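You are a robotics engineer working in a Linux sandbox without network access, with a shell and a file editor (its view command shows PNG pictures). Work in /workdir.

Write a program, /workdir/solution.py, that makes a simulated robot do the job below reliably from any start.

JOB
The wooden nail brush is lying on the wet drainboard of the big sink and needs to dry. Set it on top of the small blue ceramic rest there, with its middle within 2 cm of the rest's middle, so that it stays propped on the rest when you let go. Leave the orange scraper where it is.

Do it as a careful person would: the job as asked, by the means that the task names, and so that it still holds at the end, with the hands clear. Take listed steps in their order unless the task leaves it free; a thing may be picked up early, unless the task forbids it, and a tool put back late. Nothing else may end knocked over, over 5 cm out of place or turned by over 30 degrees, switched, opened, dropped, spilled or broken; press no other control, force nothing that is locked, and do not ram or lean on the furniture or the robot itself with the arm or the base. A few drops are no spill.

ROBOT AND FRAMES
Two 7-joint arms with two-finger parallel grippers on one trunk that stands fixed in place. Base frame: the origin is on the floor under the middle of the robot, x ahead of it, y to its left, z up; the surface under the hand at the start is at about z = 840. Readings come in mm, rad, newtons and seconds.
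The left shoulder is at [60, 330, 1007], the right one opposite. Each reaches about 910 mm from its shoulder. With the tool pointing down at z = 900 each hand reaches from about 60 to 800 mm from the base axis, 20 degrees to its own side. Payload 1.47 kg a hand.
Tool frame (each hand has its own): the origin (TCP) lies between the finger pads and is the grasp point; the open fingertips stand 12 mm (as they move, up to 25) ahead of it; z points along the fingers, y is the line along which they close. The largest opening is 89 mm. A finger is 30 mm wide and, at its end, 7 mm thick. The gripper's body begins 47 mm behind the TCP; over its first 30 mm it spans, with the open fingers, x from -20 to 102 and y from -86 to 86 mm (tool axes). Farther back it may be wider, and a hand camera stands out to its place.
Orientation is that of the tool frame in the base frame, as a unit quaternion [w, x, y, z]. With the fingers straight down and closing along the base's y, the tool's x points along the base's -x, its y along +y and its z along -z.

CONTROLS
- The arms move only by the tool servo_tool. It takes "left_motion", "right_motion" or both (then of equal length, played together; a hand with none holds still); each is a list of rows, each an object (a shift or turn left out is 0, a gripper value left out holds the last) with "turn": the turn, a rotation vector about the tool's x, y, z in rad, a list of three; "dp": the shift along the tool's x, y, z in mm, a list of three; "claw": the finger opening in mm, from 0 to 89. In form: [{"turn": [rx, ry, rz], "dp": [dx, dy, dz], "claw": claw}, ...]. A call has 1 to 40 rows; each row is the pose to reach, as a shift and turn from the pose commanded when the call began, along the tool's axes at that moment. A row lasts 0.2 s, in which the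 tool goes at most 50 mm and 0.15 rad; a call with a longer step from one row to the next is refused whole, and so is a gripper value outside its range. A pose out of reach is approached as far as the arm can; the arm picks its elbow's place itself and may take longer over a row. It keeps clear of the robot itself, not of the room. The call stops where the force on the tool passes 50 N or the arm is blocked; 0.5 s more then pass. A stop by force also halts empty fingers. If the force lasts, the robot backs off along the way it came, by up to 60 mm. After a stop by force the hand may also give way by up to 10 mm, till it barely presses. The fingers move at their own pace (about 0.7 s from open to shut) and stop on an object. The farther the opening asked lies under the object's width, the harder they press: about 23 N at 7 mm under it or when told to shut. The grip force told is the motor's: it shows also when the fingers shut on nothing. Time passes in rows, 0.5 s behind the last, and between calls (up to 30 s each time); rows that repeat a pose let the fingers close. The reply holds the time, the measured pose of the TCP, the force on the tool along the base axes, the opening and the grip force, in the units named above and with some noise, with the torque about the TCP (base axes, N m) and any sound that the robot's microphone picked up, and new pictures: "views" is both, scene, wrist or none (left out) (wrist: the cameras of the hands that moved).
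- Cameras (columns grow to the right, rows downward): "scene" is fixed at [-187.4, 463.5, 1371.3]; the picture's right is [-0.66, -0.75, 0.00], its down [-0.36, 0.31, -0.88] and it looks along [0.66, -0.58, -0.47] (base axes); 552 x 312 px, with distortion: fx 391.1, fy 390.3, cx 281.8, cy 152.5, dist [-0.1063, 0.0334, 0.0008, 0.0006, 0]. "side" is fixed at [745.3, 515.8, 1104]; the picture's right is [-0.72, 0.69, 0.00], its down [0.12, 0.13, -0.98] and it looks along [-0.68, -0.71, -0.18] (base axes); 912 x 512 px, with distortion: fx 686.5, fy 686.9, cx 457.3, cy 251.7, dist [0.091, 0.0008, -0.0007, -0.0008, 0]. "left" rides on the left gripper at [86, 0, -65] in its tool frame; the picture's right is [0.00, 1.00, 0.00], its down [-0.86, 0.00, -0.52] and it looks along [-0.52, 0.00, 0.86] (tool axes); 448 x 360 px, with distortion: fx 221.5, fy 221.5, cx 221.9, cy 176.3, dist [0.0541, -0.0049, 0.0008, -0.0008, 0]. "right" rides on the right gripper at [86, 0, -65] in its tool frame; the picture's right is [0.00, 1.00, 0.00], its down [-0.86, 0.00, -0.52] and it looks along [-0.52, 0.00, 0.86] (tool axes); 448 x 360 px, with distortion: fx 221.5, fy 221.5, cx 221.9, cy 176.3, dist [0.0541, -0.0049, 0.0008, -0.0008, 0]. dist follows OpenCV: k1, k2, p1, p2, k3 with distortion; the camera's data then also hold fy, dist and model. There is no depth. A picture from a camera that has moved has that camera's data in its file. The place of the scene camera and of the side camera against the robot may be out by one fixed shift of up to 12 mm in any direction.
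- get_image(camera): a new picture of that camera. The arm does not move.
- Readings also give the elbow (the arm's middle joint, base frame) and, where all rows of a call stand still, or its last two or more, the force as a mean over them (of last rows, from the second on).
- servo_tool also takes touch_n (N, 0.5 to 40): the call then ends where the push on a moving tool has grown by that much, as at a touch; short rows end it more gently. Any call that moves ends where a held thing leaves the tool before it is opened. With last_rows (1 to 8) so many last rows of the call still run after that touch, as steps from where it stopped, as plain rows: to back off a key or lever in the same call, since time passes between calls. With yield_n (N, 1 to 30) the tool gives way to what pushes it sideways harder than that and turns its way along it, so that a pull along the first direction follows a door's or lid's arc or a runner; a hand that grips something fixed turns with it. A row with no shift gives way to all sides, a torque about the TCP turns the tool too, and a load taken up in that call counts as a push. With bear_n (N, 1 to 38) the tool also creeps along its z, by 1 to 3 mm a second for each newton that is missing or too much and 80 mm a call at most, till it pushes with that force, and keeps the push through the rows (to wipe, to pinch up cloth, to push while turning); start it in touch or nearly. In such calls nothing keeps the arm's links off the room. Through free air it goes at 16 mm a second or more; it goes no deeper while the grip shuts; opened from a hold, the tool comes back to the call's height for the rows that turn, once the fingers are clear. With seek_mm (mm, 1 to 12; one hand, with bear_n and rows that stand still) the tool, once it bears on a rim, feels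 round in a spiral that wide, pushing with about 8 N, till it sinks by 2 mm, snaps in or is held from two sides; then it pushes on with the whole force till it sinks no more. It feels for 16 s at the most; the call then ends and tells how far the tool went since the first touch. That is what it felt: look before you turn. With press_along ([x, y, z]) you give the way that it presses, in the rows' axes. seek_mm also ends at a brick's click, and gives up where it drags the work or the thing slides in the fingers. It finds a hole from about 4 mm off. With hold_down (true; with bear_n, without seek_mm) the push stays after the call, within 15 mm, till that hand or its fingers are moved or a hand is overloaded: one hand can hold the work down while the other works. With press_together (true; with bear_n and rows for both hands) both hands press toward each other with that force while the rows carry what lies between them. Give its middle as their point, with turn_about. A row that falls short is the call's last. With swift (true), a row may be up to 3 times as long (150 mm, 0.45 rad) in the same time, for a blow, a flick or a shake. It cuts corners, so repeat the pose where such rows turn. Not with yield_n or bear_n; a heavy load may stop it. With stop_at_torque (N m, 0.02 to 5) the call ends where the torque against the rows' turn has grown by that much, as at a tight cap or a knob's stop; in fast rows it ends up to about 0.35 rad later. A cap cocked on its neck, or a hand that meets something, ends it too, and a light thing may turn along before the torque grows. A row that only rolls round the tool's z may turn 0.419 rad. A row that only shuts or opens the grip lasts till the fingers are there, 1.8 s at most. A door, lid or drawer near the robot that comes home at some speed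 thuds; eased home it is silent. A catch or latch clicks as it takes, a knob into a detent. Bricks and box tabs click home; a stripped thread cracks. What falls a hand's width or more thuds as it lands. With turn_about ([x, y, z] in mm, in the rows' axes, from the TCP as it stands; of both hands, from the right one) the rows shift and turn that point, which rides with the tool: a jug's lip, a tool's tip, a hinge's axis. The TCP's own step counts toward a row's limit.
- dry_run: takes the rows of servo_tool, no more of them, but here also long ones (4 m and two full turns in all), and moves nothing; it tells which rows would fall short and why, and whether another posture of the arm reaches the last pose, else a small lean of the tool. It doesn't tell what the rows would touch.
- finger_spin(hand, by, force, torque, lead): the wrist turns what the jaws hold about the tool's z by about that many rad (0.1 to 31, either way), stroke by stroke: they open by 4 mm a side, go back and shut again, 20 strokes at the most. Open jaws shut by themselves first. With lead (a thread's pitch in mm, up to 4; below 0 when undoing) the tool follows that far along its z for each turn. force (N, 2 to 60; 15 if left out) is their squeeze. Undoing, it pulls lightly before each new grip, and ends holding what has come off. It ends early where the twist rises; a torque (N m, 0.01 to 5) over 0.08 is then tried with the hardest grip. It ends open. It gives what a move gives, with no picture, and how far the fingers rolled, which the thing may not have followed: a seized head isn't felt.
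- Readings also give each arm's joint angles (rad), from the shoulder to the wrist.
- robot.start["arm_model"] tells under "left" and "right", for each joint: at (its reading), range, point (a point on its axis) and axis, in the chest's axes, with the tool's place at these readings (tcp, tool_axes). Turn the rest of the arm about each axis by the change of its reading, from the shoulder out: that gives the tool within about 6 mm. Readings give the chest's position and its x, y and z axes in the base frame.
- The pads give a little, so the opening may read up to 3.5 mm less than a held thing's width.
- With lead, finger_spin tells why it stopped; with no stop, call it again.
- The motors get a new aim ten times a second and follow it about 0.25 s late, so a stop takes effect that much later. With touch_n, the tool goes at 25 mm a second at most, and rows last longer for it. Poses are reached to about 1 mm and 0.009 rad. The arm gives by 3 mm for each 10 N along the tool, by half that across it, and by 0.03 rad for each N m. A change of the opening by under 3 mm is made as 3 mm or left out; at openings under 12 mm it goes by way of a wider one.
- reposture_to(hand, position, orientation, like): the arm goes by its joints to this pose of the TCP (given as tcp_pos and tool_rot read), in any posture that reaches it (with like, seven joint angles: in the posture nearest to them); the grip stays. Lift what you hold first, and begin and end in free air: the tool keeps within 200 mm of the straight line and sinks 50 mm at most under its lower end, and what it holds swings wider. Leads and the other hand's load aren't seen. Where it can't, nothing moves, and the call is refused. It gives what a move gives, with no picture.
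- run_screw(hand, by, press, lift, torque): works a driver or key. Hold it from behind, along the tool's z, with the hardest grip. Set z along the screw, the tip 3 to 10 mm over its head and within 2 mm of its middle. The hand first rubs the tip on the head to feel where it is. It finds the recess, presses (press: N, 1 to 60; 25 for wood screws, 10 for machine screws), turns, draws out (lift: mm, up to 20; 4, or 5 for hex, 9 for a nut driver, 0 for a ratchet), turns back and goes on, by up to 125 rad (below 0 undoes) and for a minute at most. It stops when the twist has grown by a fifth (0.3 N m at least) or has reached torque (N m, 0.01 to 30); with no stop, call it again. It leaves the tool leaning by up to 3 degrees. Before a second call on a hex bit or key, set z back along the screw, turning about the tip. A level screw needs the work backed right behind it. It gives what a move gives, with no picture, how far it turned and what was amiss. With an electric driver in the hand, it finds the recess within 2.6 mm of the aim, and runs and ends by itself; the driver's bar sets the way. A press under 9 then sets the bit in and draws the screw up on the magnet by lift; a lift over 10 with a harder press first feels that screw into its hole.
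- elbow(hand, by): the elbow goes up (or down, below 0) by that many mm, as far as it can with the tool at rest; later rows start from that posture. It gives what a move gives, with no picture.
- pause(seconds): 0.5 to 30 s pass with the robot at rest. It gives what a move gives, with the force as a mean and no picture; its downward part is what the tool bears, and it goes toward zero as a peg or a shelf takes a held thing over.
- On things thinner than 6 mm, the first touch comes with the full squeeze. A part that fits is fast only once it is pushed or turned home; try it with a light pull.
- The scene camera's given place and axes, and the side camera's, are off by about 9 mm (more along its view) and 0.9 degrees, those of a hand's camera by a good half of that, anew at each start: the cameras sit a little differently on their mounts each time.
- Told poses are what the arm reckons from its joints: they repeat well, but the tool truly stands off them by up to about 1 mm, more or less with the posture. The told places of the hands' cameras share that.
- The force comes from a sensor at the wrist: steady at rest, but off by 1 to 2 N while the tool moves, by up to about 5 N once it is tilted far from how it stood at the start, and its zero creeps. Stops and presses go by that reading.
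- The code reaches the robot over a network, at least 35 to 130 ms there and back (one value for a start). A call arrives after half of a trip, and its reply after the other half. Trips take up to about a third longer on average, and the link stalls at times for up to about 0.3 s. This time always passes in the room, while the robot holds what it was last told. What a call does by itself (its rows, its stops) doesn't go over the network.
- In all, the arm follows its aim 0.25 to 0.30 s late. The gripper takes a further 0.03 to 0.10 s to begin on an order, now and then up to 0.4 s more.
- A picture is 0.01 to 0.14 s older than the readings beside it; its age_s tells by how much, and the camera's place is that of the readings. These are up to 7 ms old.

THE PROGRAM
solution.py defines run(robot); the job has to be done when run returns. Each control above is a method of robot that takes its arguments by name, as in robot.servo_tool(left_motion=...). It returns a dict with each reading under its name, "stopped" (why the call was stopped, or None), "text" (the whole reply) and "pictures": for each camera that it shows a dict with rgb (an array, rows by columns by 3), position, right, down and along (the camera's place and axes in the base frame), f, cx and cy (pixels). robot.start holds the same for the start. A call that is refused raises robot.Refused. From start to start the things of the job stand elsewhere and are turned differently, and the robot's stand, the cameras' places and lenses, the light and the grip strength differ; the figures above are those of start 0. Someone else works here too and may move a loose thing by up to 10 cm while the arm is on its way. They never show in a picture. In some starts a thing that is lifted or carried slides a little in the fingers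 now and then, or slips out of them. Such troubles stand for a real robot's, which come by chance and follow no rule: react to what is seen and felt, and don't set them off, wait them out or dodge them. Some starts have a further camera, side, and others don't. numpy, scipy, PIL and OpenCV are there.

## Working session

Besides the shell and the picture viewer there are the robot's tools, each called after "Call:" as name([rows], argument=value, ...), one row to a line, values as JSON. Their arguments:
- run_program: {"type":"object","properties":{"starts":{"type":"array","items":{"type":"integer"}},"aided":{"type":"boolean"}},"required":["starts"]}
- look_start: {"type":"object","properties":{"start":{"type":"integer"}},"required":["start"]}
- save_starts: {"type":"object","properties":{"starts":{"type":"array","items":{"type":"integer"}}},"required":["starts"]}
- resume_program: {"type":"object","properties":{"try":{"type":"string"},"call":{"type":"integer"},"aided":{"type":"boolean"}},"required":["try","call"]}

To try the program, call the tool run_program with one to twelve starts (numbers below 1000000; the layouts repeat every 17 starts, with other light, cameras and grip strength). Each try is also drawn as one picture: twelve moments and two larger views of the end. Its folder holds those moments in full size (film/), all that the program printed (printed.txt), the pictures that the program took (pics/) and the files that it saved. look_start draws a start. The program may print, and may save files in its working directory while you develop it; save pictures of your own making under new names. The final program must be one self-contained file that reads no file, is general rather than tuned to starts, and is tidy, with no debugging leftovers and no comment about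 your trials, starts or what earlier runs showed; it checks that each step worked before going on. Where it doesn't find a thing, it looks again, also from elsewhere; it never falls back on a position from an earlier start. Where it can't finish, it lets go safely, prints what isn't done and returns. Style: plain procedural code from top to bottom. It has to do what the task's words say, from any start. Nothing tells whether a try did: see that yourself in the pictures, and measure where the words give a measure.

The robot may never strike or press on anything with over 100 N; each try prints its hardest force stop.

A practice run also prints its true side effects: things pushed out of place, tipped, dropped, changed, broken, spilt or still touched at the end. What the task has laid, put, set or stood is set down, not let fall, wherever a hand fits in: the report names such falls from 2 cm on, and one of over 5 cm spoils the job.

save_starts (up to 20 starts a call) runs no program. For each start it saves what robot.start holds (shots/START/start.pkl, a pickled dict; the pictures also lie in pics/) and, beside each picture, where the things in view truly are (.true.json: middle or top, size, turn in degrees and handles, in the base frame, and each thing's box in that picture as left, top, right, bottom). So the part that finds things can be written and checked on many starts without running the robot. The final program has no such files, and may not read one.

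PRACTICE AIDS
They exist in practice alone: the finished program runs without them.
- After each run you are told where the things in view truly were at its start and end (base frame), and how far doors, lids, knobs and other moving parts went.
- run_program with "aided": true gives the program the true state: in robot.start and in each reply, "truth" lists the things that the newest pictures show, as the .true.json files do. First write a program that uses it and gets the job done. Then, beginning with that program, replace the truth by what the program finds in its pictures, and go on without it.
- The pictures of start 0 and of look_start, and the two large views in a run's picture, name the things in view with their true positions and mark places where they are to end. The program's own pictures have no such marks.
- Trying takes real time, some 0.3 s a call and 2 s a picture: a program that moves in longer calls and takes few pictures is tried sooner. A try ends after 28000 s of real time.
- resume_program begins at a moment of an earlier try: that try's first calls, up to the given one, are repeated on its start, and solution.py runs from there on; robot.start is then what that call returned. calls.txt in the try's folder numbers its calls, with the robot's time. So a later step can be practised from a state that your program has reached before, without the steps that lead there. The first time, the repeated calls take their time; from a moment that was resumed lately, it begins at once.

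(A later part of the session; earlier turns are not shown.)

```bash
cd /workdir && ls && cat build.sh && wc -l p1.py p2.py p3.py dbg.py && cat p1.py
```

```text
build.sh
calib.pkl
calib.py
calibf.py
collect.py
core.py
dbg.py
dev.py
exp2.py
lib0.py
mont.py
ob.py
ov.py
p1.py
p1_v1.py
p2.py
p2_v1.py
p3.py
p3_v1.py
pics
prog.py
runs
shots
sl.sh
solution.py
start0
t1.py
t2.py
t3.py
t4.py
v
cat p1.py p2.py p3.py > prog.py; cat prog.py dbg.py > solution.py; python3 -c "import ast;ast.parse(open('solution.py').read())"
  369 p1.py
   83 p2.py
  461 p3.py
   53 dbg.py
  966 total
"""Set the wooden nail brush on the blue ceramic rest on the drainboard.

Lengths are in mm and angles in rad. Poses are 4 x 4 matrices. A "station" of a hand is
[x, y, z, heading, lean]: the TCP's place, the turn about the vertical, and the lean about
the closing line that raises the hand camera.
"""
import itertools

import cv2
import numpy as np
from numpy.linalg import inv, norm
from scipy.ndimage import map_coordinates
from scipy.optimize import least_squares
from scipy.spatial.transform import Rotation

# The drainboard's frame lies at the basin's near corner: x to the back, y into the basin.
BOARD_Z = 840.0
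BASIN_LENGTH = 594.0
FRONT_RIM, SIDE_RIM, BACKSPLASH = -19.0, -390.0, 660.0
RIM_HEIGHT, RIM_RADIUS = 60.0, 26.0

# The brush's frame lies in its middle, z from the bristles to the wood. The rest's lies under its middle.
BRUSH = np.array([47.6, 18.0, 16.7])        # half sizes
WOOD = np.array([47.6, 18.0, 9.6])
REST = np.array([25.5, 7.8, 14.7])          # half length, half width, height
LIES = (0.0, np.pi, 1.45, -1.45)            # the brush's roll on its bristles, its back and its sides

OPEN, GRIP = 89.0, 26.0
PAD = 13.0                  # from the TCP to the part of the pads that takes the wood
SHOULDER = {"left": (60, 330, 1007), "right": (60, -330, 1007)}
OTHER = {"left": "right", "right": "left"}
LOOK_HEIGHT = 120.0         # of the empty hand over its grasp, for looking and travelling
CARRY_HEIGHT = 16.0         # of the carried brush over its place on the rest


# ---------------------------------------------------------------- geometry

def frame(position=(0, 0, 0), turn=(0, 0, 0)):
    pose = np.eye(4)
    pose[:3, :3] = Rotation.from_rotvec(turn).as_matrix()
    pose[:3, 3] = position
    return pose


def apply(pose, points):
    return np.asarray(points, float) @ pose[:3, :3].T + pose[:3, 3]


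def heading_of(pose):
    return np.arctan2(pose[1, 0], pose[0, 0])


def roll_of(pose):
    return np.arctan2(pose[2, 1], pose[2, 2])


def on_its_side(brush):
    return abs(brush[2, 2]) < 0.7


def nearest(angle, to, period):
    return to + (angle - to + period / 2) % period - period / 2


def ramp(value, zero, one):
    return np.clip((value - zero) / (one - zero), 0, 1)


def box(xs, ys, zs):
    return np.array(list(itertools.product(xs, ys, zs)), float)


def wood_shape():
    """A shape is a list of convex parts, each given by its corners."""
    corner, edge = 12.5, 3.2
    around, up = np.meshgrid(np.radians(np.arange(7.5, 360, 15)), np.radians([-90, -45, -1, 1, 45, 90]))
    radius = corner - edge + edge * np.cos(up)
    rounding = np.stack([radius * np.cos(around), radius * np.sin(around), edge * np.sin(up)], -1).reshape(-1, 3)
    return [rounding + np.sign(rounding) * (WOOD - [corner, corner, edge]) + BRUSH - WOOD]


def rest_shape():
    sides = (-REST[1], REST[1])
    parts = [box((-10, 10), sides, (0, 9.6))]
    for s in (-1, 1):
        parts.append(np.vstack([box([10 * s], sides, (0, 9.6)), box([23 * s], sides, [0]),
                                box([REST[0] * s], sides, [REST[2] - 0.5])]))
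    return parts


def fingertip(opening):
    """How far the fingertips stand ahead of the TCP."""
    return np.interp(opening, [36, 45, 60, 75, 89], [24.0, 23.3, 20.8, 17.0, 11.5])


def finger_shape(opening):
    tip, parts = fingertip(opening), []
    for s in (-1, 1):
        y = s * (opening / 2 + np.array([0.2, 1.7, 8.0, 10.7]))
        parts += [box((-14.9, 13.3), y[[0, 2]], (tip - 50, tip - 0.2)),
                  box((-15.0, 14.4), y[[1, 2]], (tip - 50, tip)),
                  box((-15.0, 12.3), y[[1, 3]], (tip - 50, tip - 14.7))]
    return parts


WOOD_SHAPE, REST_SHAPE = wood_shape(), rest_shape()
BRISTLE_SHAPE = [box((-40, 40), (-13.5, 13.5), (-BRUSH[2], BRUSH[2] - 2 * WOOD[2]))]
BRUSH_POINTS = np.vstack(WOOD_SHAPE + BRISTLE_SHAPE)


# ---------------------------------------------------------------- pictures

def make_view(picture):
    """A picture with its camera's pose and maps of how wood-like, blue, dark and bristly it is."""
    view = {key: picture[key] for key in ("f", "cx", "cy")}
    view["fy"], view["dist"] = picture.get("fy", picture["f"]), picture.get("dist", np.zeros(5))
    axes = np.array([picture["right"], picture["down"], picture["along"]], float).T
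    view["pose"] = frame(picture["position"], Rotation.from_matrix(axes).as_rotvec())
    view["image"] = cv2.GaussianBlur(picture["rgb"].astype(np.float32), (0, 0), 0.7)
    log = np.log(view["image"] + 8)
    red, yellow, light = log[..., 0] - log[..., 1], log[..., 1] - log[..., 2], view["image"].mean(-1)
    steel = (light >= np.percentile(light, 45)) & (light < 240) & (abs(red) < 0.2) & (abs(yellow) < 0.25)
    if steel.sum() < 100:
        steel = light >= 0
    red, yellow = red - np.median(red[steel]), yellow - np.median(yellow[steel])
    view["light"] = light = light / (np.median(light[steel]) + 1)
    not_orange = ramp(red, 0.42, 0.32) * ramp(red + yellow, 0.85, 0.70)
    view["wood"] = ramp(yellow, 0.10, 0.22) * not_orange * ramp(light, 0.25, 0.40)
    view["blue"] = ramp(-red - yellow, 0.25, 0.65) * ramp(light, 0.10, 0.20)
    view["dark"] = ramp(light, 0.55, 0.33)
    smooth = cv2.GaussianBlur(light, (0, 0), 1.5)
    rough = cv2.GaussianBlur(abs(light - smooth) / (smooth + 0.2), (0, 0), 1.5)
    view["bristly"] = ramp(rough, 0.02, 0.04) * ramp(cv2.GaussianBlur(view["wood"], (0, 0), 1.5), 0.98, 0.85)
    view["hidden"] = np.zeros(light.shape, np.uint8)
    return view


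def project(view, points):
    """Pixels of points given in the base frame."""
    local = (points - view["pose"][:3, 3]) @ view["pose"][:3, :3]
    depth = np.maximum(local[..., 2], 5.0)
    x, y = local[..., 0] / depth, local[..., 1] / depth
    k1, k2, p1, p2, k3 = view["dist"]
    r = np.minimum(x * x + y * y, 2.0)
    gain = 1 + r * (k1 + r * (k2 + r * k3))
    u = x * gain + 2 * p1 * x * y + p2 * (r + 2 * x * x)
    v = y * gain + 2 * p2 * x * y + p1 * (r + 2 * y * y)
    return np.stack([view["f"] * u + view["cx"], view["fy"] * v + view["cy"]], -1)


def onto_level(view, pixels, z):
    """Where the rays through these pixels meet the level z."""
    lens = np.array([[view["f"], 0, view["cx"]], [0, view["fy"], view["cy"]], [0, 0, 1]])
    flat = cv2.undistortPoints(pixels.astype(float)[:, None], lens, np.array(view["dist"], float))[:, 0]
    rays = np.c_[flat, np.ones(len(flat))] @ view["pose"][:3, :3].T
    origin = view["pose"][:3, 3]
    return origin + rays * (z - origin[2]) / np.minimum(rays[:, 2:], -0.01)


def sample(image, pixels, outside=0):
    return map_coordinates(image, [pixels[..., 1], pixels[..., 0]], order=1, cval=outside, output=np.float32)


def silhouette(view, parts, pose, grow=0):
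    mask = np.zeros_like(view["hidden"])
    for part in parts:
        corners = np.clip(project(view, apply(pose, part)), -5000, 5000)
        cv2.fillConvexPoly(mask, cv2.convexHull(np.round(corners).astype(np.int32)), 1)
    return (cv2.dilate if grow > 0 else cv2.erode)(mask, np.ones((2 * abs(grow) + 1,) * 2, np.uint8))


def outline(view, parts, screens, pose):
    """Points of a shape (in its own frame) on its outline in the picture, and the outward normals.

    screens: further parts that only hide the shape.
    """
    rings = []
    for part in [*parts, *screens]:
        corners = project(view, apply(pose, part))
        order = cv2.convexHull(corners.astype(np.float32), returnPoints=False)[:, 0]
        along = np.roll(corners[order], -1, 0) - corners[order]
        length = norm(along, axis=1) + 1e-9
        rings.append((part[order], corners[order], length, along[:, ::-1] * [1, -1] / length[:, None]))
    points, normals = [], []
    for k, (corners, _, length, out) in enumerate(rings[:len(parts)]):
        ends = np.cumsum(length)
        way = np.linspace(0, ends[-1], int(np.clip(ends[-1] / 2, 24, 200)), endpoint=False)
        side = np.searchsorted(ends, way)
        back = ((ends[side] - way) / length[side])[:, None]
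        own = corners[side] * back + np.roll(corners, -1, 0)[side] * (1 - back)
        beyond = project(view, apply(pose, own)) + out[side]
        free = np.ones(len(own), bool)
        for _, pixels, _, other in rings[:k] + rings[k + 1:]:
            free &= (beyond @ other.T - (pixels * other).sum(1)).max(1) > 0
        points.append(own[free])
        normals.append(out[side][free])
    return np.vstack(points), np.vstack(normals)


def find_edges(view, colour, pixels, normals, reach):
    """Along each normal, the sharpest edge at which the colour ends, and whether there is one."""
    steps = np.arange(-reach - 2, reach + 2.1, 0.5)
    rays = pixels[:, None] + steps[:, None] * normals[:, None]
    like = sample(view[colour], rays)
    shade = np.stack([sample(view["image"][..., c], rays) for c in range(3)], -1)
    slope = norm(shade[:, 5:-3] - shade[:, 3:-5], axis=2)
    blocked = sample(view["hidden"], rays, outside=1) > 0
    score = slope * ramp(like[:, :-8] - like[:, 8:], 0.2, 0.6) * ~(blocked[:, :-8] | blocked[:, 8:])
    row, best = np.arange(len(score)), np.clip(score.argmax(1), 1, score.shape[1] - 2)
    before, peak, after = (slope[row, best + k] for k in (-1, 0, 1))
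    fine = np.clip(0.5 * (after - before) / np.maximum(2 * peak - before - after, 1e-3), -1, 1)
    return pixels + (steps[4:-4][best] + 0.5 * fine)[:, None] * normals, score[row, best] > 4


def fit(view, parts, colour, guess, slack, reaches=(10, 6, 4, 2), screens=()):
    """Fit a shape's outline to the picture's edges.

    slack: how far the guess may be out along (mm) and about (degrees) its own axes.
    Returns the pose, the share of the outline in sight, and the share of that which lies on edges.
    """
    unit = np.r_[slack[:3], np.radians(slack[3:])]
    change = np.zeros(6)

    def moved(change):
        return guess @ frame(*np.split(change * unit, 2))

    def misfit(change, points, normals, edges, scale):
        gap = ((project(view, apply(moved(change), points)) - edges) * normals).sum(1) / scale
        return np.r_[0.6 * np.sign(gap) * np.sqrt(np.log1p(gap ** 2)), change]

    for reach in reaches:
        points, normals = outline(view, parts, screens, moved(change))
        pixels = project(view, apply(moved(change), points))
        edges, found = find_edges(view, colour, pixels, normals, reach)
        if found.sum() < 8:
            return moved(change), 0.0, 0.0
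        change = least_squares(misfit, change, max_nfev=15,
                               args=(points[found], normals[found], edges[found], max(0.7, reach / 4))).x
    pixels = project(view, apply(moved(change), points))
    in_sight = sample(view["hidden"], pixels + 2 * normals, outside=1) == 0
    on_edge = found & (abs(((pixels - edges) * normals).sum(1)) < 1.5)
    return moved(change), in_sight.mean(), (on_edge & in_sight).sum() / max(in_sight.sum(), 1)


def fit_mount(view, tool, mount, opening):
    """The camera's pose in the tool frame, from where it sees the fingers, and how well they fit."""
    camera = tool @ mount
    view = dict(view, pose=camera)
    fingers = [apply(inv(mount), part) for part in finger_shape(opening)]
    view["hidden"] = silhouette(view, [box((-30, 30), (-80, 80), (-36, -24))], tool)
    fits = [fit(view, fingers, "dark", camera @ frame([0, 0, ahead]), (5, 5, 6, 0.7, 0.7, 0.7), (24, 14, 8, 4, 2))
            for ahead in (0, -8, 8)]
    seen, _, support = max(fits, key=lambda result: result[2])
    return mount @ inv(seen) @ camera, support


def find_board(views):
    """The drainboard's frame, from the dark basin beside it, and the contrast of the basin's edges."""
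    cell, corner = 2.0, np.array([-100.0, -900.0])
    grid = np.stack(np.meshgrid(corner[0] + cell * np.arange(700), corner[1] + cell * np.arange(900), [BOARD_Z],
                                indexing="ij"), -1)[:, :, 0]
    total, count = np.zeros(grid.shape[:2]), np.zeros(grid.shape[:2])
    for view in views:
        pixels = project(view, grid)
        seen = sample(view["hidden"], pixels, outside=1) == 0
        total += seen * np.log(np.clip(sample(view["light"], pixels), 0.2, 1.2))
        count += seen
    top = np.pad(np.where(count > 0, total / np.maximum(count, 1), np.nan), 1, constant_values=np.nan)

    def brightness(places, points):
        cos, sin = np.cos(places[:, 2:]), np.sin(places[:, 2:])
        x = places[:, :1] + cos * points[:, 0] - sin * points[:, 1]
        y = places[:, 1:2] + sin * points[:, 0] + cos * points[:, 1]
        return top[np.clip((x - corner[0]) / cell + 1.5, 0, top.shape[0] - 1).astype(int),
                   np.clip((y - corner[1]) / cell + 1.5, 0, top.shape[1] - 1).astype(int)]

    long_side, short_side = np.linspace(20, BASIN_LENGTH - 20, 20), np.linspace(20, 240, 8)
    edge = np.vstack([box(long_side, [0], [0]), box((0, BASIN_LENGTH), short_side, [0])])[:, :2]
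    inward = np.array([[0, 1]] * 20 + [[1, 0]] * 8 + [[-1, 0]] * 8)
    middle = box(long_side[::4], (-300, -180, -60), [0])[:, :2]
    best = np.array([350.0, 200.0, 0.0])
    for step, turn, counts in ((12, 3, (25, 40, 25)), (4, 1, (5, 5, 4)), (1.5, 0.3, (4, 4, 4))):
        places = best + box(*(np.arange(-n, n + 1) for n in counts)) * [step, step, np.radians(turn)]
        band = inward * (step + 1.5)
        contrast = np.nansum(np.clip(brightness(places, edge - band) - brightness(places, edge + band), -0.8, 0.8), 1)
        score = contrast + np.nansum(np.minimum(brightness(places, middle) + 0.4, 0), 1)
        best = places[score.argmax()]
    return frame([best[0], best[1], BOARD_Z], [0, 0, best[2]]), contrast[score.argmax()] / len(edge)


def on_board(board, point, margin=0.0):
    x, y, _ = apply(inv(board), point)
    return FRONT_RIM + margin < x < BACKSPLASH - margin and SIDE_RIM + margin < y < -margin


def blobs(view, colour, board, height, area):
    """Place and heading of each patch of this colour on the board that has about this area."""
    mask = ((view[colour] > 0.5) & (view["hidden"] == 0)).astype(np.uint8)
    for step in (cv2.MORPH_CLOSE, cv2.MORPH_OPEN):
        mask = cv2.morphologyEx(mask, step, np.ones((3, 3), np.uint8))
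    found = []
    for contour in cv2.findContours(mask, cv2.RETR_EXTERNAL, cv2.CHAIN_APPROX_NONE)[0]:
        if len(contour) < 16:
            continue
        flat = onto_level(view, contour[:, 0], board[2, 3] + height)[:, :2].astype(np.float32)
        moments = cv2.moments(cv2.convexHull(flat))
        if 0.2 * area < moments["m00"] < 4 * area:
            place = np.array([moments["m10"], moments["m01"]]) / moments["m00"]
            if on_board(board, [*place, 0], -10):
                found.append((place, 0.5 * np.arctan2(2 * moments["mu11"], moments["mu20"] - moments["mu02"])))
    return found


def mean_in(view, kind, mask):
    inside = (mask > 0) & (view["hidden"] == 0)
    return view[kind][inside].sum() / max(inside.sum(), 1)


def fit_rest(view, guess):
    """The rest's pose near a guess, and how well it matches the picture (0 to 1)."""
    pose, in_sight, support = fit(view, REST_SHAPE, "blue", guess, (30, 30, 0.5, 0.1, 0.1, 40))
    good = in_sight > 0.45 and support > 0.55 and mean_in(view, "blue", silhouette(view, REST_SHAPE, pose)) > 0.5
    return pose, good * in_sight * support


def fit_brush(view, guess, slack):
    """The brush's pose near a guess, and how well it matches the picture (about 1 at best)."""
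    bristles_in_front = bool(apply(inv(guess), view["pose"][:3, 3])[2] < -BRUSH[2])
    pose, in_sight, support = fit(view, WOOD_SHAPE, "wood", guess, slack, screens=BRISTLE_SHAPE * bristles_in_front)
    wood, core, around = (silhouette(view, WOOD_SHAPE, pose, grow) for grow in (0, -4, 3))
    bristles = silhouette(view, BRISTLE_SHAPE, pose)
    front = bristles * bristles_in_front
    if in_sight < 0.45 or support < 0.55 or mean_in(view, "wood", wood > front) < 0.6:
        return pose, 0.0
    bristles, core = (bristles > around) | (front > 0), core > front
    texture = (bristles.sum() * (2 * mean_in(view, "bristly", bristles) - 1) - core.sum() * mean_in(view, "bristly", core))
    strayed = ((pose[2, 3] - guess[2, 3]) / 30) ** 2 + (nearest(roll_of(pose) - roll_of(guess), 0, 2 * np.pi) / 0.6) ** 2
    return pose, in_sight * support * (1 + 0.4 * texture / wood.sum()) / (1 + strayed)


def best_of(fits, enough=0.9):
    """The best pose and its quality; earlier fits win ties. The pose is None if no fit is good."""
    best = None, 0.0
    for pose, quality in fits:
        if quality > best[1] + 0.03:
            best = pose, quality
        if quality > enough:
            break
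    return best


def spot_rest(view, board):
    return best_of(fit_rest(view, frame([*place, board[2, 3]], [0, 0, heading + turn]))
                   for place, heading in blobs(view, "blue", board, 10, 4 * REST[0] * REST[1]) for turn in (0, -0.6, 0.6))


def spot_brush(view, board):
    """The brush may lie on the board or on the rest, any side up; in doubt it stands on the board."""
    fits = []
    for lie, support, turn in itertools.product(LIES, (0, REST[2]), (0, -0.4, 0.4)):
        height = support + BRUSH[2] + (BRUSH[2] - WOOD[2]) * np.cos(lie)
        for place, heading in blobs(view, "wood", board, height + 3, 4 * WOOD[0] * WOOD[1]):
            wood = frame([*place, board[2, 3] + height], [0, 0, heading + turn]) @ frame(turn=[lie, 0, 0])
            pose, quality = fit_brush(view, wood @ frame(WOOD - BRUSH), (30, 8, 8, 4, 6, 20))
            fits.append((pose, quality * (0.88 if lie else 1) * (0.95 if support else 1)))
    return best_of(fits, enough=np.inf)


SPOT = {"brush": spot_brush, "rest": spot_rest}
```

```bash
cd /workdir && cat p2.py && cat dbg.py && cat sl.sh
```

```text
# ---------------------------------------------------------------- moving

def tool_pose(station):
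    return frame(station[:3], [0, 0, station[3]]) @ frame(turn=[0, np.pi + station[4], 0])


def raised(station, by):
    return station + [0, 0, by, 0, 0]


def tool_now(job, hand):
    w, x, y, z = job["now"][hand + "_tool_rot"]
    return frame(job["now"][hand + "_tcp_pos"], Rotation.from_quat([x, y, z, w]).as_rotvec())


def station_now(job, hand):
    """The heading counts on through whole turns, so that the wrist is not wound up."""
    tool = tool_now(job, hand)
    heading = nearest(np.arctan2(-tool[0, 1], tool[1, 1]), job["heading"][hand], 2 * np.pi)
    return np.r_[tool[:3, 3], heading, np.arctan2(tool[2, 0], -tool[2, 2])]


def opening_now(job, hand):
    return job["now"][hand + "_gripper_width"]


def rows_for(job, hand, stations, claw=None):
    start, rows, turn = inv(tool_now(job, hand)), [], np.zeros(3)
    for station in stations:
        step = start @ tool_pose(station)
        short = Rotation.from_matrix(step[:3, :3]).as_rotvec()
        long = short * (1 - 2 * np.pi / max(norm(short), 1e-9))
        turn = min(short, long, key=lambda option: norm(option - turn))
        rows.append({"dp": step[:3, 3].tolist(), "turn": turn.tolist()})
        if claw is not None:
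            rows[-1]["claw"] = float(claw)
    return rows


def servo(job, hand, rows, **options):
    job["now"] = job["robot"].servo_tool(**{hand + "_motion": rows}, **options)
    job["heading"][hand] = station_now(job, hand)[3]
    return job["now"]["stopped"]


def move(job, hand, goal, claw=None, pace=30.0):
    """Go to a station in a straight line, easing in and out. Tells whether the hand got there."""
    for _ in range(8):
        start = station_now(job, hand)
        way = goal - start
        count = max(norm(way[:3]) / pace, norm(way[3:]) / 0.09, 1.0)
        share = min(1.0, 26 / count)
        t = np.linspace(0, 1, int(np.ceil(count * share)) + 1)[1:]
        if servo(job, hand, rows_for(job, hand, start + np.outer(t * t * (3 - 2 * t), way * share), claw)):
            return False
        if share == 1.0:
            break
    miss = goal - station_now(job, hand)
    return norm(miss[:3]) < 6 and norm(miss[3:]) < 0.05


def feel(job, hand, goal, pace, force=2.5):
    """Go slowly to a station. Tells whether a touch stopped the hand on the way."""
    start = station_now(job, hand)
    count = int(np.clip(np.ceil(max(norm((goal - start)[:3]) / pace, norm((goal - start)[3:]) / 0.05)), 1, 40))
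    return bool(servo(job, hand, rows_for(job, hand, np.linspace(start, goal, count + 1)[1:]), touch_n=force))


def set_claw(job, hand, opening):
    servo(job, hand, [{"claw": float(opening)}] * 3)
    return opening_now(job, hand)


def reachable(job, hand, stations):
    path = [station_now(job, hand)]
    for station in stations:
        path += list(np.linspace(path[-1], station, int(abs(station[3] - path[-1][3]) / 0.8) + 2)[1:])
    try:
        return "short" not in job["robot"].dry_run(**{hand + "_motion": rows_for(job, hand, path[1:])})["text"]
    except job["robot"].Refused:
        return False


# ---- DEV LOGGING
def _wrap():
    import functools, time
    g=globals(); last={}
    def err(pose,name):
        t=last.get(name)
        if pose is None: return 'None'
        s=f"{np.round(pose[:3,3],1)} h{np.degrees(heading_of(pose)):.1f} roll{np.degrees(roll_of(pose)):.1f} pitch{np.degrees(np.arcsin(pose[2,0])):.1f}"
        if t: s+=f" ERR {np.round(pose[:3,3]-t['centre'] if name=='nail brush' else pose[:3,3]-t['centre']+[0,0,7.3],1)} {np.degrees(nearest(heading_of(pose)-np.radians(t['yaw']),0,np.pi)):.1f} truetilt {t['tilt']}"
        return s
    def mk(name):
        f=g[name]
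        def w(*a,**k):
            r=f(*a,**k)
            job=a[0] if isinstance(a[0],dict) and 'robot' in a[0] else None
            if name=='servo':
                for t in job['now'].get('truth',[]): last[t['name']]=t
                if r: print(f"   [{job['now']['time']:.1f}] stopped: {r[:110]}",np.round(station_now(job,a[1]),2))
            elif name in('spot_brush','spot_rest'): print('   ',name,'hand' if 'tool' in a[0] else 'fixed',err(r[0],'nail brush' if name=='spot_brush' else 'chopstick rest'),f'q{r[1]:.2f}')
            elif name=='look_at_hold': print('    hold',r is not None,np.round(job['hold'][:3,3],1),f"pitch {np.degrees(np.arctan(job['hold'][2,0]/job['hold'][0,0])):.1f} w {opening_now(job,job['hand'])}",err(job['brush'],'nail brush'))
            elif name=='fit_mount': print('    mount',np.round((inv(a[2])@r[0])[:3,3],1),round(r[1],2))
            elif name=='find_board': print('    board',np.round(r[0][:2,3],1),round(np.degrees(heading_of(r[0])),1),round(r[1],2))
            elif name=='reachable':
                if not r: print('    unreachable',np.round(a[2][-1],2))
            elif name=='choose_placing': print(f"[{job['now']['time']:.1f}]",name,None if r is None else (np.round(r,2),'room',np.round(clearance(job,r,42,job['hold']),1),'off',np.round(apply(inv(job['rest']),(tool_pose(r)@job['hold'])[:3,3]),1),'phi',round(np.degrees(nearest(r[3]-heading_of(job['rest']),0,np.pi)))))
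            elif name=='get_ready': print(f"[{job['now']['time']:.1f}]",name,r and (r[0],np.round(r[2],2),np.round(r[1][:3,3],1)))
            elif name=='carry': print(f"[{job['now']['time']:.1f}]",name,r,np.round(station_now(job,a[1]),2))
            else: print(f"[{job['now']['time']:.1f}]",name,r)
            return r
        g[name]=w
    for n in 'servo spot_brush spot_rest look_at_hold fit_mount find_board reachable choose_placing get_ready pick_up carry lower_onto_rest let_go stays_on_rest search put_back'.split(): mk(n)
    SPOT.update(brush=g['spot_brush'],rest=g['spot_rest'])
    r0=g['run']
    def run(robot):
        np.set_printoptions(suppress=True)
        if robot.start['time']>0.5:
            class P:
                def __init__(s,r): s.r=r
                def __getattr__(s,n): return getattr(s.r,n)
            real=robot; robot=P(real)
            robot.start=real.servo_tool(left_motion=[{"dp":[0,0,0]}],right_motion=[{"dp":[0,0,0]}],views="both")
        for t in robot.start.get('truth',[]): last[t['name']]=t
        import io,contextlib
        buf=io.StringIO()
        try:
            with contextlib.redirect_stdout(buf): r0(robot)
        finally:
            open('log.txt','w').write(buf.getvalue())
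            print('\n'.join(l for l in buf.getvalue().splitlines() if l[:1] not in '[ '))
    g['run']=run
_wrap()
grep -v "fixed\|mount" runs/$1/log.txt | cut -c1-${2:-200}
```

```bash
cd /workdir && cat p3.py
```

```text
# ---------------------------------------------------------------- planning

def hand_points(opening):
    """Points on the outside of the hand, in the tool frame."""
    tip, half = fingertip(opening), opening / 2
    profile = [(8, 0), (8, 7), (8, 14), (10.7, 15), (10.7, 26), (11, 37), (17, 42), (30, 58), (44, 72)]
    fingers = [box((-15, 0, 15), (-half - out, half + out), [tip - up]) for out, up in profile]
    return np.vstack(fingers + [box((-38, 38), (-50, 0, 50), [-47]), box((70, 102), (-20, 20), [-47]),
                                box([-68], (-20, 20), [-72]), box((-55, 55), (-55, 55), (-150, -280))])


def clearance(job, station, opening, hold=None, shifts=((0, 0, 0),)):
    """How far the hand and what it holds stay from the rim and the backsplash, for each shift of the station."""
    points = hand_points(opening)
    if hold is not None:
        points = np.vstack([points, apply(hold, BRUSH_POINTS)])
    points = apply(tool_pose(station), points) + np.asarray(shifts, float)[:, None]
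    x, y, z = np.moveaxis(apply(inv(job["board"]), points), -1, 0)
    inside = np.minimum(x - FRONT_RIM, y - SIDE_RIM) + RIM_RADIUS
    above = z - RIM_HEIGHT + RIM_RADIUS
    rim = np.hypot(np.maximum(inside, 0), np.maximum(above, 0)) + np.minimum(np.maximum(inside, above), 0)
    return np.minimum(rim - RIM_RADIUS, BACKSPLASH - x).min(1)


def room_at_rest(job, station, opening):
    """How far the fingers, and the gap between them, stay from the rest."""
    top = box(np.linspace(-REST[0], REST[0], 9), (-REST[1], REST[1]), [REST[2]])
    x, y, z = apply(inv(tool_pose(station)) @ job["rest"], top).T
    return np.max([abs(x) - 15, abs(y) - opening / 2 - 9, z - fingertip(opening)], 0).min()


def widest_opening(job, station, openings):
    return next((opening for opening in openings
                 if clearance(job, station, opening)[0] > 4 and room_at_rest(job, station, opening) > 1), openings[-1])


def strain(job, hand, station):
    """A cost that rises as the arm nears its full stretch or the wrist the end of its roll."""
    shoulder = apply(inv(tool_pose(station)), SHOULDER[hand])
    stretch = np.hypot(norm(shoulder[:2]) - 76, shoulder[2] + 247)
    now = station_now(job, hand)
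    bearing = [np.arctan2(s[1] - SHOULDER[hand][1], s[0] - SHOULDER[hand][0]) for s in (now, station)]
    turn = station[3] - now[3] - (bearing[1] - bearing[0])
    roll = job["now"][hand + "_joint angles"][6] + (turn if hand == "left" else -turn)
    return 0.4 * max(stretch - 600, 0) + 20 * max(stretch - 635, 0) + 60 * max(abs(roll) - 2.7, 0)


def new_hold(lean, gap, shift):
    """The brush's pose in the tool frame for a grasp with this lean, gap under the fingertips and shift off its middle."""
    pad_height = gap + (fingertip(2 * BRUSH[1]) - PAD) * np.cos(lean) + 15 * np.sin(lean)
    return frame([0, 0, PAD]) @ inv(tool_pose([-shift, 0, pad_height - BRUSH[2], 0, lean]))


def station_for(hold, middle, heading):
    """The station at which the held brush lies level, with its middle here."""
    station = np.array([0, 0, 0, heading, np.arctan(hold[2, 0] / hold[0, 0])])
    station[:3] = middle - apply(tool_pose(station), hold[:3, 3])
    return station


def viewpoint(job, station, aside=0):
    """Over a station on the rest and drawn back, so that the camera sees the rest past the brush."""
    place = apply(frame(job["rest"][:3, 3], [0, 0, station[3]]), [68 + 47 * station[4], aside, 0])
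    return np.r_[place[:2], station[2] + CARRY_HEIGHT, station[3:]]


def placings(job, hand, hold):
    """Costs and stations for laying the brush on the rest.

    Best is centred and lengthwise, or crosswise for a brush on its side. Near the rim or the end of
    the reach it may go askew or a little off centre.
    """
    rest = job["rest"]
    offsets = box(np.linspace(-12, 12, 9), np.linspace(-3, 3, 5), [0])
    shifts = offsets @ rest[:3, :3].T
    middle = apply(rest, [0, 0, REST[2] + BRUSH[2]])
    first = nearest(heading_of(rest), job["heading"][hand], np.pi)
    options = []
    for skew in np.radians(np.arange(-360, 361, 10)):
        station = station_for(hold, middle, first + skew)
        cost = strain(job, hand, station) + strain(job, hand, viewpoint(job, station))
        cost += 60 * abs(np.cos(skew)) if on_its_side(job["brush"]) else 14 * abs(np.sin(skew))
        if cost < 150:
            room = clearance(job, station, 42, hold, shifts) - job["margin"]
            costs = cost + abs(offsets) @ [0.7, 3.5, 0] + 2 * np.maximum(10 - room, 0) + 10 * np.maximum(2 - room, 0)
            options.append((costs.min(), station + np.r_[shifts[costs.argmin()], 0, 0]))
    return options


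def grasps(job, hand):
    """Plans for the whole job with this hand, best first: cost, hold, grasp station and station on the rest."""
    brush, heading = job["brush"], job["heading"][hand]
    gaps = (6, 10) if brush[2, 2] < -0.7 else (7, 17)
    plans = []
    for shift, lean, gap in itertools.product((0, 18, 32), (0.0, 0.25, 0.45, 0.62), gaps):
        hold, base_cost = new_hold(lean, gap, shift), shift + 40 * lean + 1.5 * gap
        if plans and base_cost > min(plan[0] for plan in plans):
            continue
        ends = placings(job, hand, hold)
        for half_turns in range(-2, 3):
            grasp = station_for(hold, brush[:3, 3], nearest(heading_of(brush), heading, np.pi) + half_turns * np.pi)
            cost = (base_cost + 2 * abs(grasp[3] - heading)
                    + strain(job, hand, grasp) + strain(job, hand, raised(grasp, LOOK_HEIGHT))
                    + 4 * max(8 - clearance(job, grasp, 46)[0], 0) + 15 * max(2 - room_at_rest(job, grasp, 50), 0))
            plans += [(cost + end_cost + 3 * abs(end[3] - grasp[3]), hold, grasp, end) for end_cost, end in ends]
    return sorted((plan for plan in plans if plan[0] < 400), key=lambda plan: plan[0])


def choose_grasp(job, hand):
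    for _, hold, grasp, end in grasps(job, hand)[:40]:
        if reachable(job, hand, [raised(grasp, LOOK_HEIGHT), grasp, raised(grasp, 60), viewpoint(job, end), end]):
            return hold, grasp
    return None


def choose_placing(job, hand):
    heading = job["heading"][hand]
    options = sorted(placings(job, hand, job["hold"]), key=lambda option: option[0] + 6 * abs(option[1][3] - heading))
    return next((end for _, end in options[:20] if reachable(job, hand, [viewpoint(job, end), end])), None)


# ---------------------------------------------------------------- looking

def hand_view(job, hand, picture):
    """A view of a hand camera. Open fingers in sight tell how the camera sits on its mount."""
    view, tool, opening = make_view(picture), tool_now(job, hand), opening_now(job, hand)
    mount = job["mounts"].setdefault(hand, {"told": inv(tool) @ view["pose"], "fitted": None, "support": 0.35})
    if opening > OPEN - 2 and mount["support"] < 0.95:
        fitted, support = fit_mount(view, tool, mount["told"], opening)
        if support > mount["support"]:
            mount.update(fitted=fitted, support=support)
    view["tool"] = tool
    view["pose"] = tool @ (mount["told"] if mount["fitted"] is None else mount["fitted"])
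    knuckles = [box((-18, 18), s * (opening / 2 + np.array([-2, 25])), fingertip(opening) - np.array([36, 60]))
                for s in (-1, 1)]
    view["hidden"] = silhouette(view, finger_shape(opening) + knuckles, tool, grow=2)
    return view


def look(job, hand):
    servo(job, hand, [{"dp": [0, 0, 0]}], views="wrist")
    return hand_view(job, hand, job["now"]["pictures"][hand])


def fixed_views(job):
    names = [name for name in job["robot"].start["pictures"] if name not in SHOULDER]
    return [make_view(job["robot"].get_image(camera=name)["pictures"][name]) for name in names]


def spot_in(job, thing, views):
    """The thing's pose from the view that shows it best; the hand cameras are the more exact."""
    best, best_quality = None, 0.0
    for view in views:
        pose, quality = SPOT[thing](view, job["board"])
        quality *= 1.0 if "tool" in view else 0.7
        if quality > best_quality:
            best, best_quality = pose, quality
    return best


def travel(job, hand, goal, claw=OPEN):
    """Take the empty hand to a station by way of the air over the rim."""
    start = station_now(job, hand)
    safe = job["board"][2, 3] + RIM_HEIGHT + 60
    if start[2] < safe:
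        move(job, hand, raised(start, safe - start[2]), pace=15)
    return move(job, hand, goal, claw)


def use_hand(job, hand):
    """Make room for this hand: the other goes out to its own side."""
    if job["hand"] != hand:
        idle = OTHER[hand]
        travel(job, idle, np.array([300, np.sign(SHOULDER[idle][1]) * 450, 1100, job["heading"][idle], 0]))
        job["hand"] = hand


def look_over(job, hand, point, height):
    """A view of a point of the board from above, with the hand turned only as far as its wrist needs."""
    options = []
    for heading in job["heading"][hand] + np.radians(np.arange(-180, 181, 30)):
        for back in (0.3 * height, 0.7 * height, 1.2 * height):
            station = np.array([point[0] - back * np.cos(heading), point[1] - back * np.sin(heading),
                                job["board"][2, 3] + height, heading, 0])
            if clearance(job, station, OPEN)[0] > 40 and station[0] > 250:
                cost = strain(job, hand, station) + 8 * abs(heading - job["heading"][hand]) + 0.05 * back
                options.append((cost, station))
    for _, station in sorted(options, key=lambda option: option[0])[:8]:
        if reachable(job, hand, [station]):
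            travel(job, hand, station)
            break
    return look(job, hand)


def search(job, thing):
    """Look for a thing with all cameras, and then from places along the board."""
    hand = job["hand"] or "right"
    views = [look(job, "left"), look(job, "right")] + fixed_views(job)
    job[thing] = spot_in(job, thing, views)
    for x, y in ((150, -195), (400, -195), (580, -195), (60, -320), (60, -70), (330, -330), (330, -60)):
        if job[thing] is None:
            use_hand(job, hand)
            job[thing] = spot_in(job, thing, [look_over(job, hand, apply(job["board"], [x, y, 0]), 220)])
    return job[thing] is not None


def survey(job):
    """Find the board, the brush and the rest in the first pictures, and the board from elsewhere if need be."""
    pictures = job["robot"].start["pictures"]
    job["overviews"] = [hand_view(job, hand, pictures[hand]) for hand in SHOULDER]
    fixed = [make_view(picture) for name, picture in pictures.items() if name not in SHOULDER]
    job["board"], contrast = find_board(job["overviews"])
    for hand, y in (("left", 200), ("right", -100)):
        if contrast < 0.2:
            use_hand(job, hand)
            travel(job, hand, np.array([380, y, 1200, job["heading"][hand], 0]))
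            job["overviews"].append(look(job, hand))
            job["board"], contrast = find_board(job["overviews"])
    for thing in SPOT:
        job[thing] = spot_in(job, thing, job["overviews"] + fixed)
    return contrast >= 0.2


def same_place(a, b, distance, angle):
    return (norm(a[:3, 3] - b[:3, 3]) < distance and abs(a[:3, 0] @ b[:3, 0]) > np.cos(angle)
            and a[:3, 2] @ b[:3, 2] > 0.7)


def rest_has_moved(job, view):
    """Take the rest's pose from a view that shows it well. Tells whether it is no longer where it was."""
    expected, (rest, quality) = job["rest"], spot_rest(view, job["board"])
    if quality > 0.7:
        job["rest"] = rest
    return not same_place(job["rest"], expected, 10, 0.3)


def holding(job, hand):
    return GRIP + 3 < opening_now(job, hand) < 2 * BRUSH[1] + 5 and job["now"][hand + "_grasp_force"] > 4


def look_at_hold(job, hand):
    """Update where the brush sits in the fingers. Gives the view with the brush masked, or None if it is not there."""
    if not holding(job, hand):
        return None
    view = look(job, hand)
    tool, middle = view["tool"], job["hold"][:3, 3]
    slack = (12, 8, 2, 2, 0.5, 12) if on_its_side(tool @ job["hold"]) else (12, 1, 8, 0.3, 12, 0.5)
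    guesses = [tool @ frame(middle + [x, 0, z], [0, pitch, 0]) @ frame(-middle) @ job["hold"]
               for pitch in (0, -0.25, 0.25, -0.5, 0.5) for z in (0, 9, 18) for x in (0, -14, 14)]
    brush, _ = best_of(fit_brush(view, guess, slack) for guess in guesses)
    if brush is None or not holding(job, hand):
        return None
    job["hold"], job["brush"] = inv(tool) @ brush, brush
    view["hidden"] |= silhouette(view, [BRUSH_POINTS], brush, grow=1)
    return view


# ---------------------------------------------------------------- the steps of the job

def pick_up(job, hand, hold, grasp):
    """Come down on the brush in stages, looking at each, and take it. Tells whether it is in the hand."""
    opening = widest_opening(job, grasp, (58, 52, 47, 43))
    for height in (LOOK_HEIGHT, 48, 0):
        if height == LOOK_HEIGHT:
            arrived = travel(job, hand, raised(grasp, height))
        elif height:
            arrived = move(job, hand, raised(grasp, height), opening, pace=15)
        else:
            move(job, hand, raised(grasp, 42), pace=5)
            arrived = not feel(job, hand, grasp, pace=3.5, force=4) or station_now(job, hand)[2] < grasp[2] + 4
        view, expected = look(job, hand), job["brush"]
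        job["brush"], _ = spot_brush(view, job["board"])
        if (rest_has_moved(job, view) or not arrived or job["brush"] is None
                or not same_place(job["brush"], expected, 7 + height / 6, 0.15)):
            print("Things are not where they were, or the way to the brush is blocked; planning anew.")
            return False
        grasp = station_for(hold, job["brush"][:3, 3], nearest(heading_of(job["brush"]), grasp[3], np.pi))
    set_claw(job, hand, GRIP)
    seen = (inv(tool_now(job, hand) @ hold) @ job["brush"])[:3, :3]
    squared = max(Rotation.create_group("O"), key=lambda turn: (turn.as_matrix() * seen).sum())
    job["hold"], job["origin"] = hold @ frame(turn=squared.as_rotvec()), station_now(job, hand)
    if look_at_hold(job, hand):
        return True
    print("The fingers did not get the brush; trying again.")
    set_claw(job, hand, opening)
    job["hold"] = job["brush"] = None
    return False


def carry(job, hand, goal):
    """Carry the brush to a station, no higher than it takes to clear the rest and the rim."""
    start = station_now(job, hand)
    for extra in (0, 12, 24, 36, 50):
        path = np.linspace(raised(start, goal[2] + extra - start[2]), raised(goal, extra), 15)
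        if min(clearance(job, station, 2 * BRUSH[1], job["hold"])[0] for station in path) > 5:
            break
    if path[0][2] > start[2] + 3:
        move(job, hand, path[0], pace=10)
    return holding(job, hand) and move(job, hand, path[-1], pace=20) and holding(job, hand)


def confirm_rest(job, view):
    """Tells whether the view past the held brush shows the rest where it was expected."""
    expected, (rest, quality) = job["rest"], spot_rest(view, job["board"])
    if rest is None:
        print("The rest is not in sight; looking for it.")
        rest = spot_in(job, "rest", fixed_views(job))
    if rest is not None:
        job["rest"] = rest
    return quality > 0 and same_place(rest, expected, 15 if quality > 0.6 else 3, 0.3)


def over_rest(job, brush):
    """Whether the brush lies level, with its middle well inside the rest's top and at the height of lying on it."""
    x, y, z = apply(inv(job["rest"]), brush[:3, 3])
    askew = min(abs(nearest(roll_of(brush), lie, 2 * np.pi) - lie) for lie in LIES)
    return abs(x) < 16 and abs(y) < 5.5 and abs(z - REST[2] - BRUSH[2]) < 6 and abs(brush[2, 0]) < 0.12 and askew < 0.2


def lower_onto_rest(job, hand, end):
    """Lower the brush till it touches. Tells whether it is the rest that bears it, in the right place."""
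    middle = (tool_pose(end) @ job["hold"])[:3, 3]
    view = carry(job, hand, raised(end, CARRY_HEIGHT)) and look_at_hold(job, hand)
    if not view or rest_has_moved(job, view):
        return False
    end = station_for(job["hold"], middle, end[3])
    move(job, hand, raised(end, max(station_now(job, hand)[2] - end[2], 10)), pace=5)
    touched = feel(job, hand, raised(end, 5), pace=3) or feel(job, hand, raised(end, -7), pace=0.8, force=2)
    if not look_at_hold(job, hand):
        return False
    if touched and job["brush"][2, 3] > middle[2] + 4:
        job["margin"] += 3
        return False
    return touched and over_rest(job, job["brush"])


def let_go(job, hand):
    """Open a little and see whether the brush stays put; if it tips, take hold of it again."""
    before = job["brush"]
    set_claw(job, hand, widest_opening(job, station_now(job, hand), (48, 45, 42)))
    after, quality = fit_brush(look(job, hand), before, (6, 6, 3, 4, 8, 6))
    if quality and same_place(after, before, 6 if on_its_side(before) else 3, 0.1) and over_rest(job, after):
        job["hold"] = None
        return True
    print("The brush does not stay put; taking hold of it again.")
    set_claw(job, hand, GRIP)
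    return False


def set_on_rest(job, hand):
    """Bring the held brush to the rest and leave it there. Tells whether that worked."""
    for aside in (0, 0, 25, -25, 0, 0):
        end = choose_placing(job, hand)
        if end is None:
            return False
        carry(job, hand, viewpoint(job, end, aside))
        view = look_at_hold(job, hand)
        if view is None:
            return False
        if confirm_rest(job, view):
            end = choose_placing(job, hand)
            if end is not None and lower_onto_rest(job, hand, end) and let_go(job, hand):
                return True
            if not holding(job, hand):
                return False
    job["rest_in_doubt"] = True
    return False


def put_back(job, hand):
    """Set the brush down where it was taken, if it is still in the hand, and open the fingers."""
    if holding(job, hand):
        print("Setting the brush down again.")
        origin = job["origin"]
        if carry(job, hand, raised(origin, REST[2] + CARRY_HEIGHT)):
            feel(job, hand, raised(origin, -20), pace=2)
    else:
        print("The brush has slipped out of the fingers; looking for it.")
    set_claw(job, hand, widest_opening(job, station_now(job, hand), (52, 47, 43)))
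    job["hold"] = job["brush"] = None


def draw_back(job, hand):
    """Lift the empty hand straight up to where it overlooks the place under it."""
    here = station_now(job, hand)
    rise = job["board"][2, 3] + 30 + LOOK_HEIGHT - here[2]
    if rise > 80:
        move(job, hand, raised(here, 36), pace=6)
    if rise > 0:
        move(job, hand, raised(here, rise), pace=15)
    set_claw(job, hand, OPEN)


def stays_on_rest(job, hand):
    """Wait, and see whether the brush lies on the rest."""
    job["robot"].pause(seconds=1.5)
    view = look(job, hand)
    job["brush"], _ = spot_brush(view, job["board"])
    rest_has_moved(job, view)
    return job["brush"] is not None and over_rest(job, job["brush"])


def get_ready(job):
    """Choose the hand and its grasp. A hand that is new to the job first takes a look over the board."""
    plans = {hand: grasps(job, hand) for hand in SHOULDER}
    hands = sorted((hand for hand in plans if plans[hand]), key=lambda hand: plans[hand][0][0] + 25 * (hand != job["hand"]))
    for hand in hands:
        use_hand(job, hand)
        if hand not in job["checked"]:
            job["checked"].add(hand)
            view = look_over(job, hand, apply(job["board"], [220, -195, 0]), 200)
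            job["overviews"].append(view)
            job["board"], _ = find_board(job["overviews"])
            for thing in SPOT:
                pose, quality = SPOT[thing](view, job["board"])
                if quality > 0.75:
                    job[thing] = pose
        plan = choose_grasp(job, hand)
        if plan is not None:
            return hand, *plan
    return None


def do_job(job):
    """Returns what is not done, or None."""
    if not survey(job):
        return "the drainboard was not found"
    for _ in range(12):
        if job.pop("rest_in_doubt", False):
            job["rest"] = None
        for thing in SPOT:
            if job[thing] is None and not search(job, thing):
                return f"the {thing} was not found"
        plan = get_ready(job)
        if plan is None:
            return "neither hand reaches both the brush and the rest"
        hand, hold, grasp = plan
        placed = pick_up(job, hand, hold, grasp) and set_on_rest(job, hand)
        if job["hold"] is not None:
            put_back(job, hand)
        draw_back(job, hand)
        if placed and stays_on_rest(job, hand):
            return None
    return "the brush could not be set on the rest"


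def run(robot):
    job = {"robot": robot, "now": robot.start, "heading": {"left": 0.0, "right": 0.0}, "mounts": {},
           "hand": None, "checked": set(), "hold": None, "margin": 0.0}
    try:
        trouble = do_job(job)
    except robot.Refused as refusal:
        trouble = f"a move was refused ({refusal})"
        if job["hold"] is not None:
            put_back(job, job["hand"])
    if job["hand"]:
        draw_back(job, job["hand"])
        move(job, job["hand"], raised(station_now(job, job["hand"]), 30))
    print(f"Not done: {trouble}." if trouble else "The brush lies on the rest.")
```

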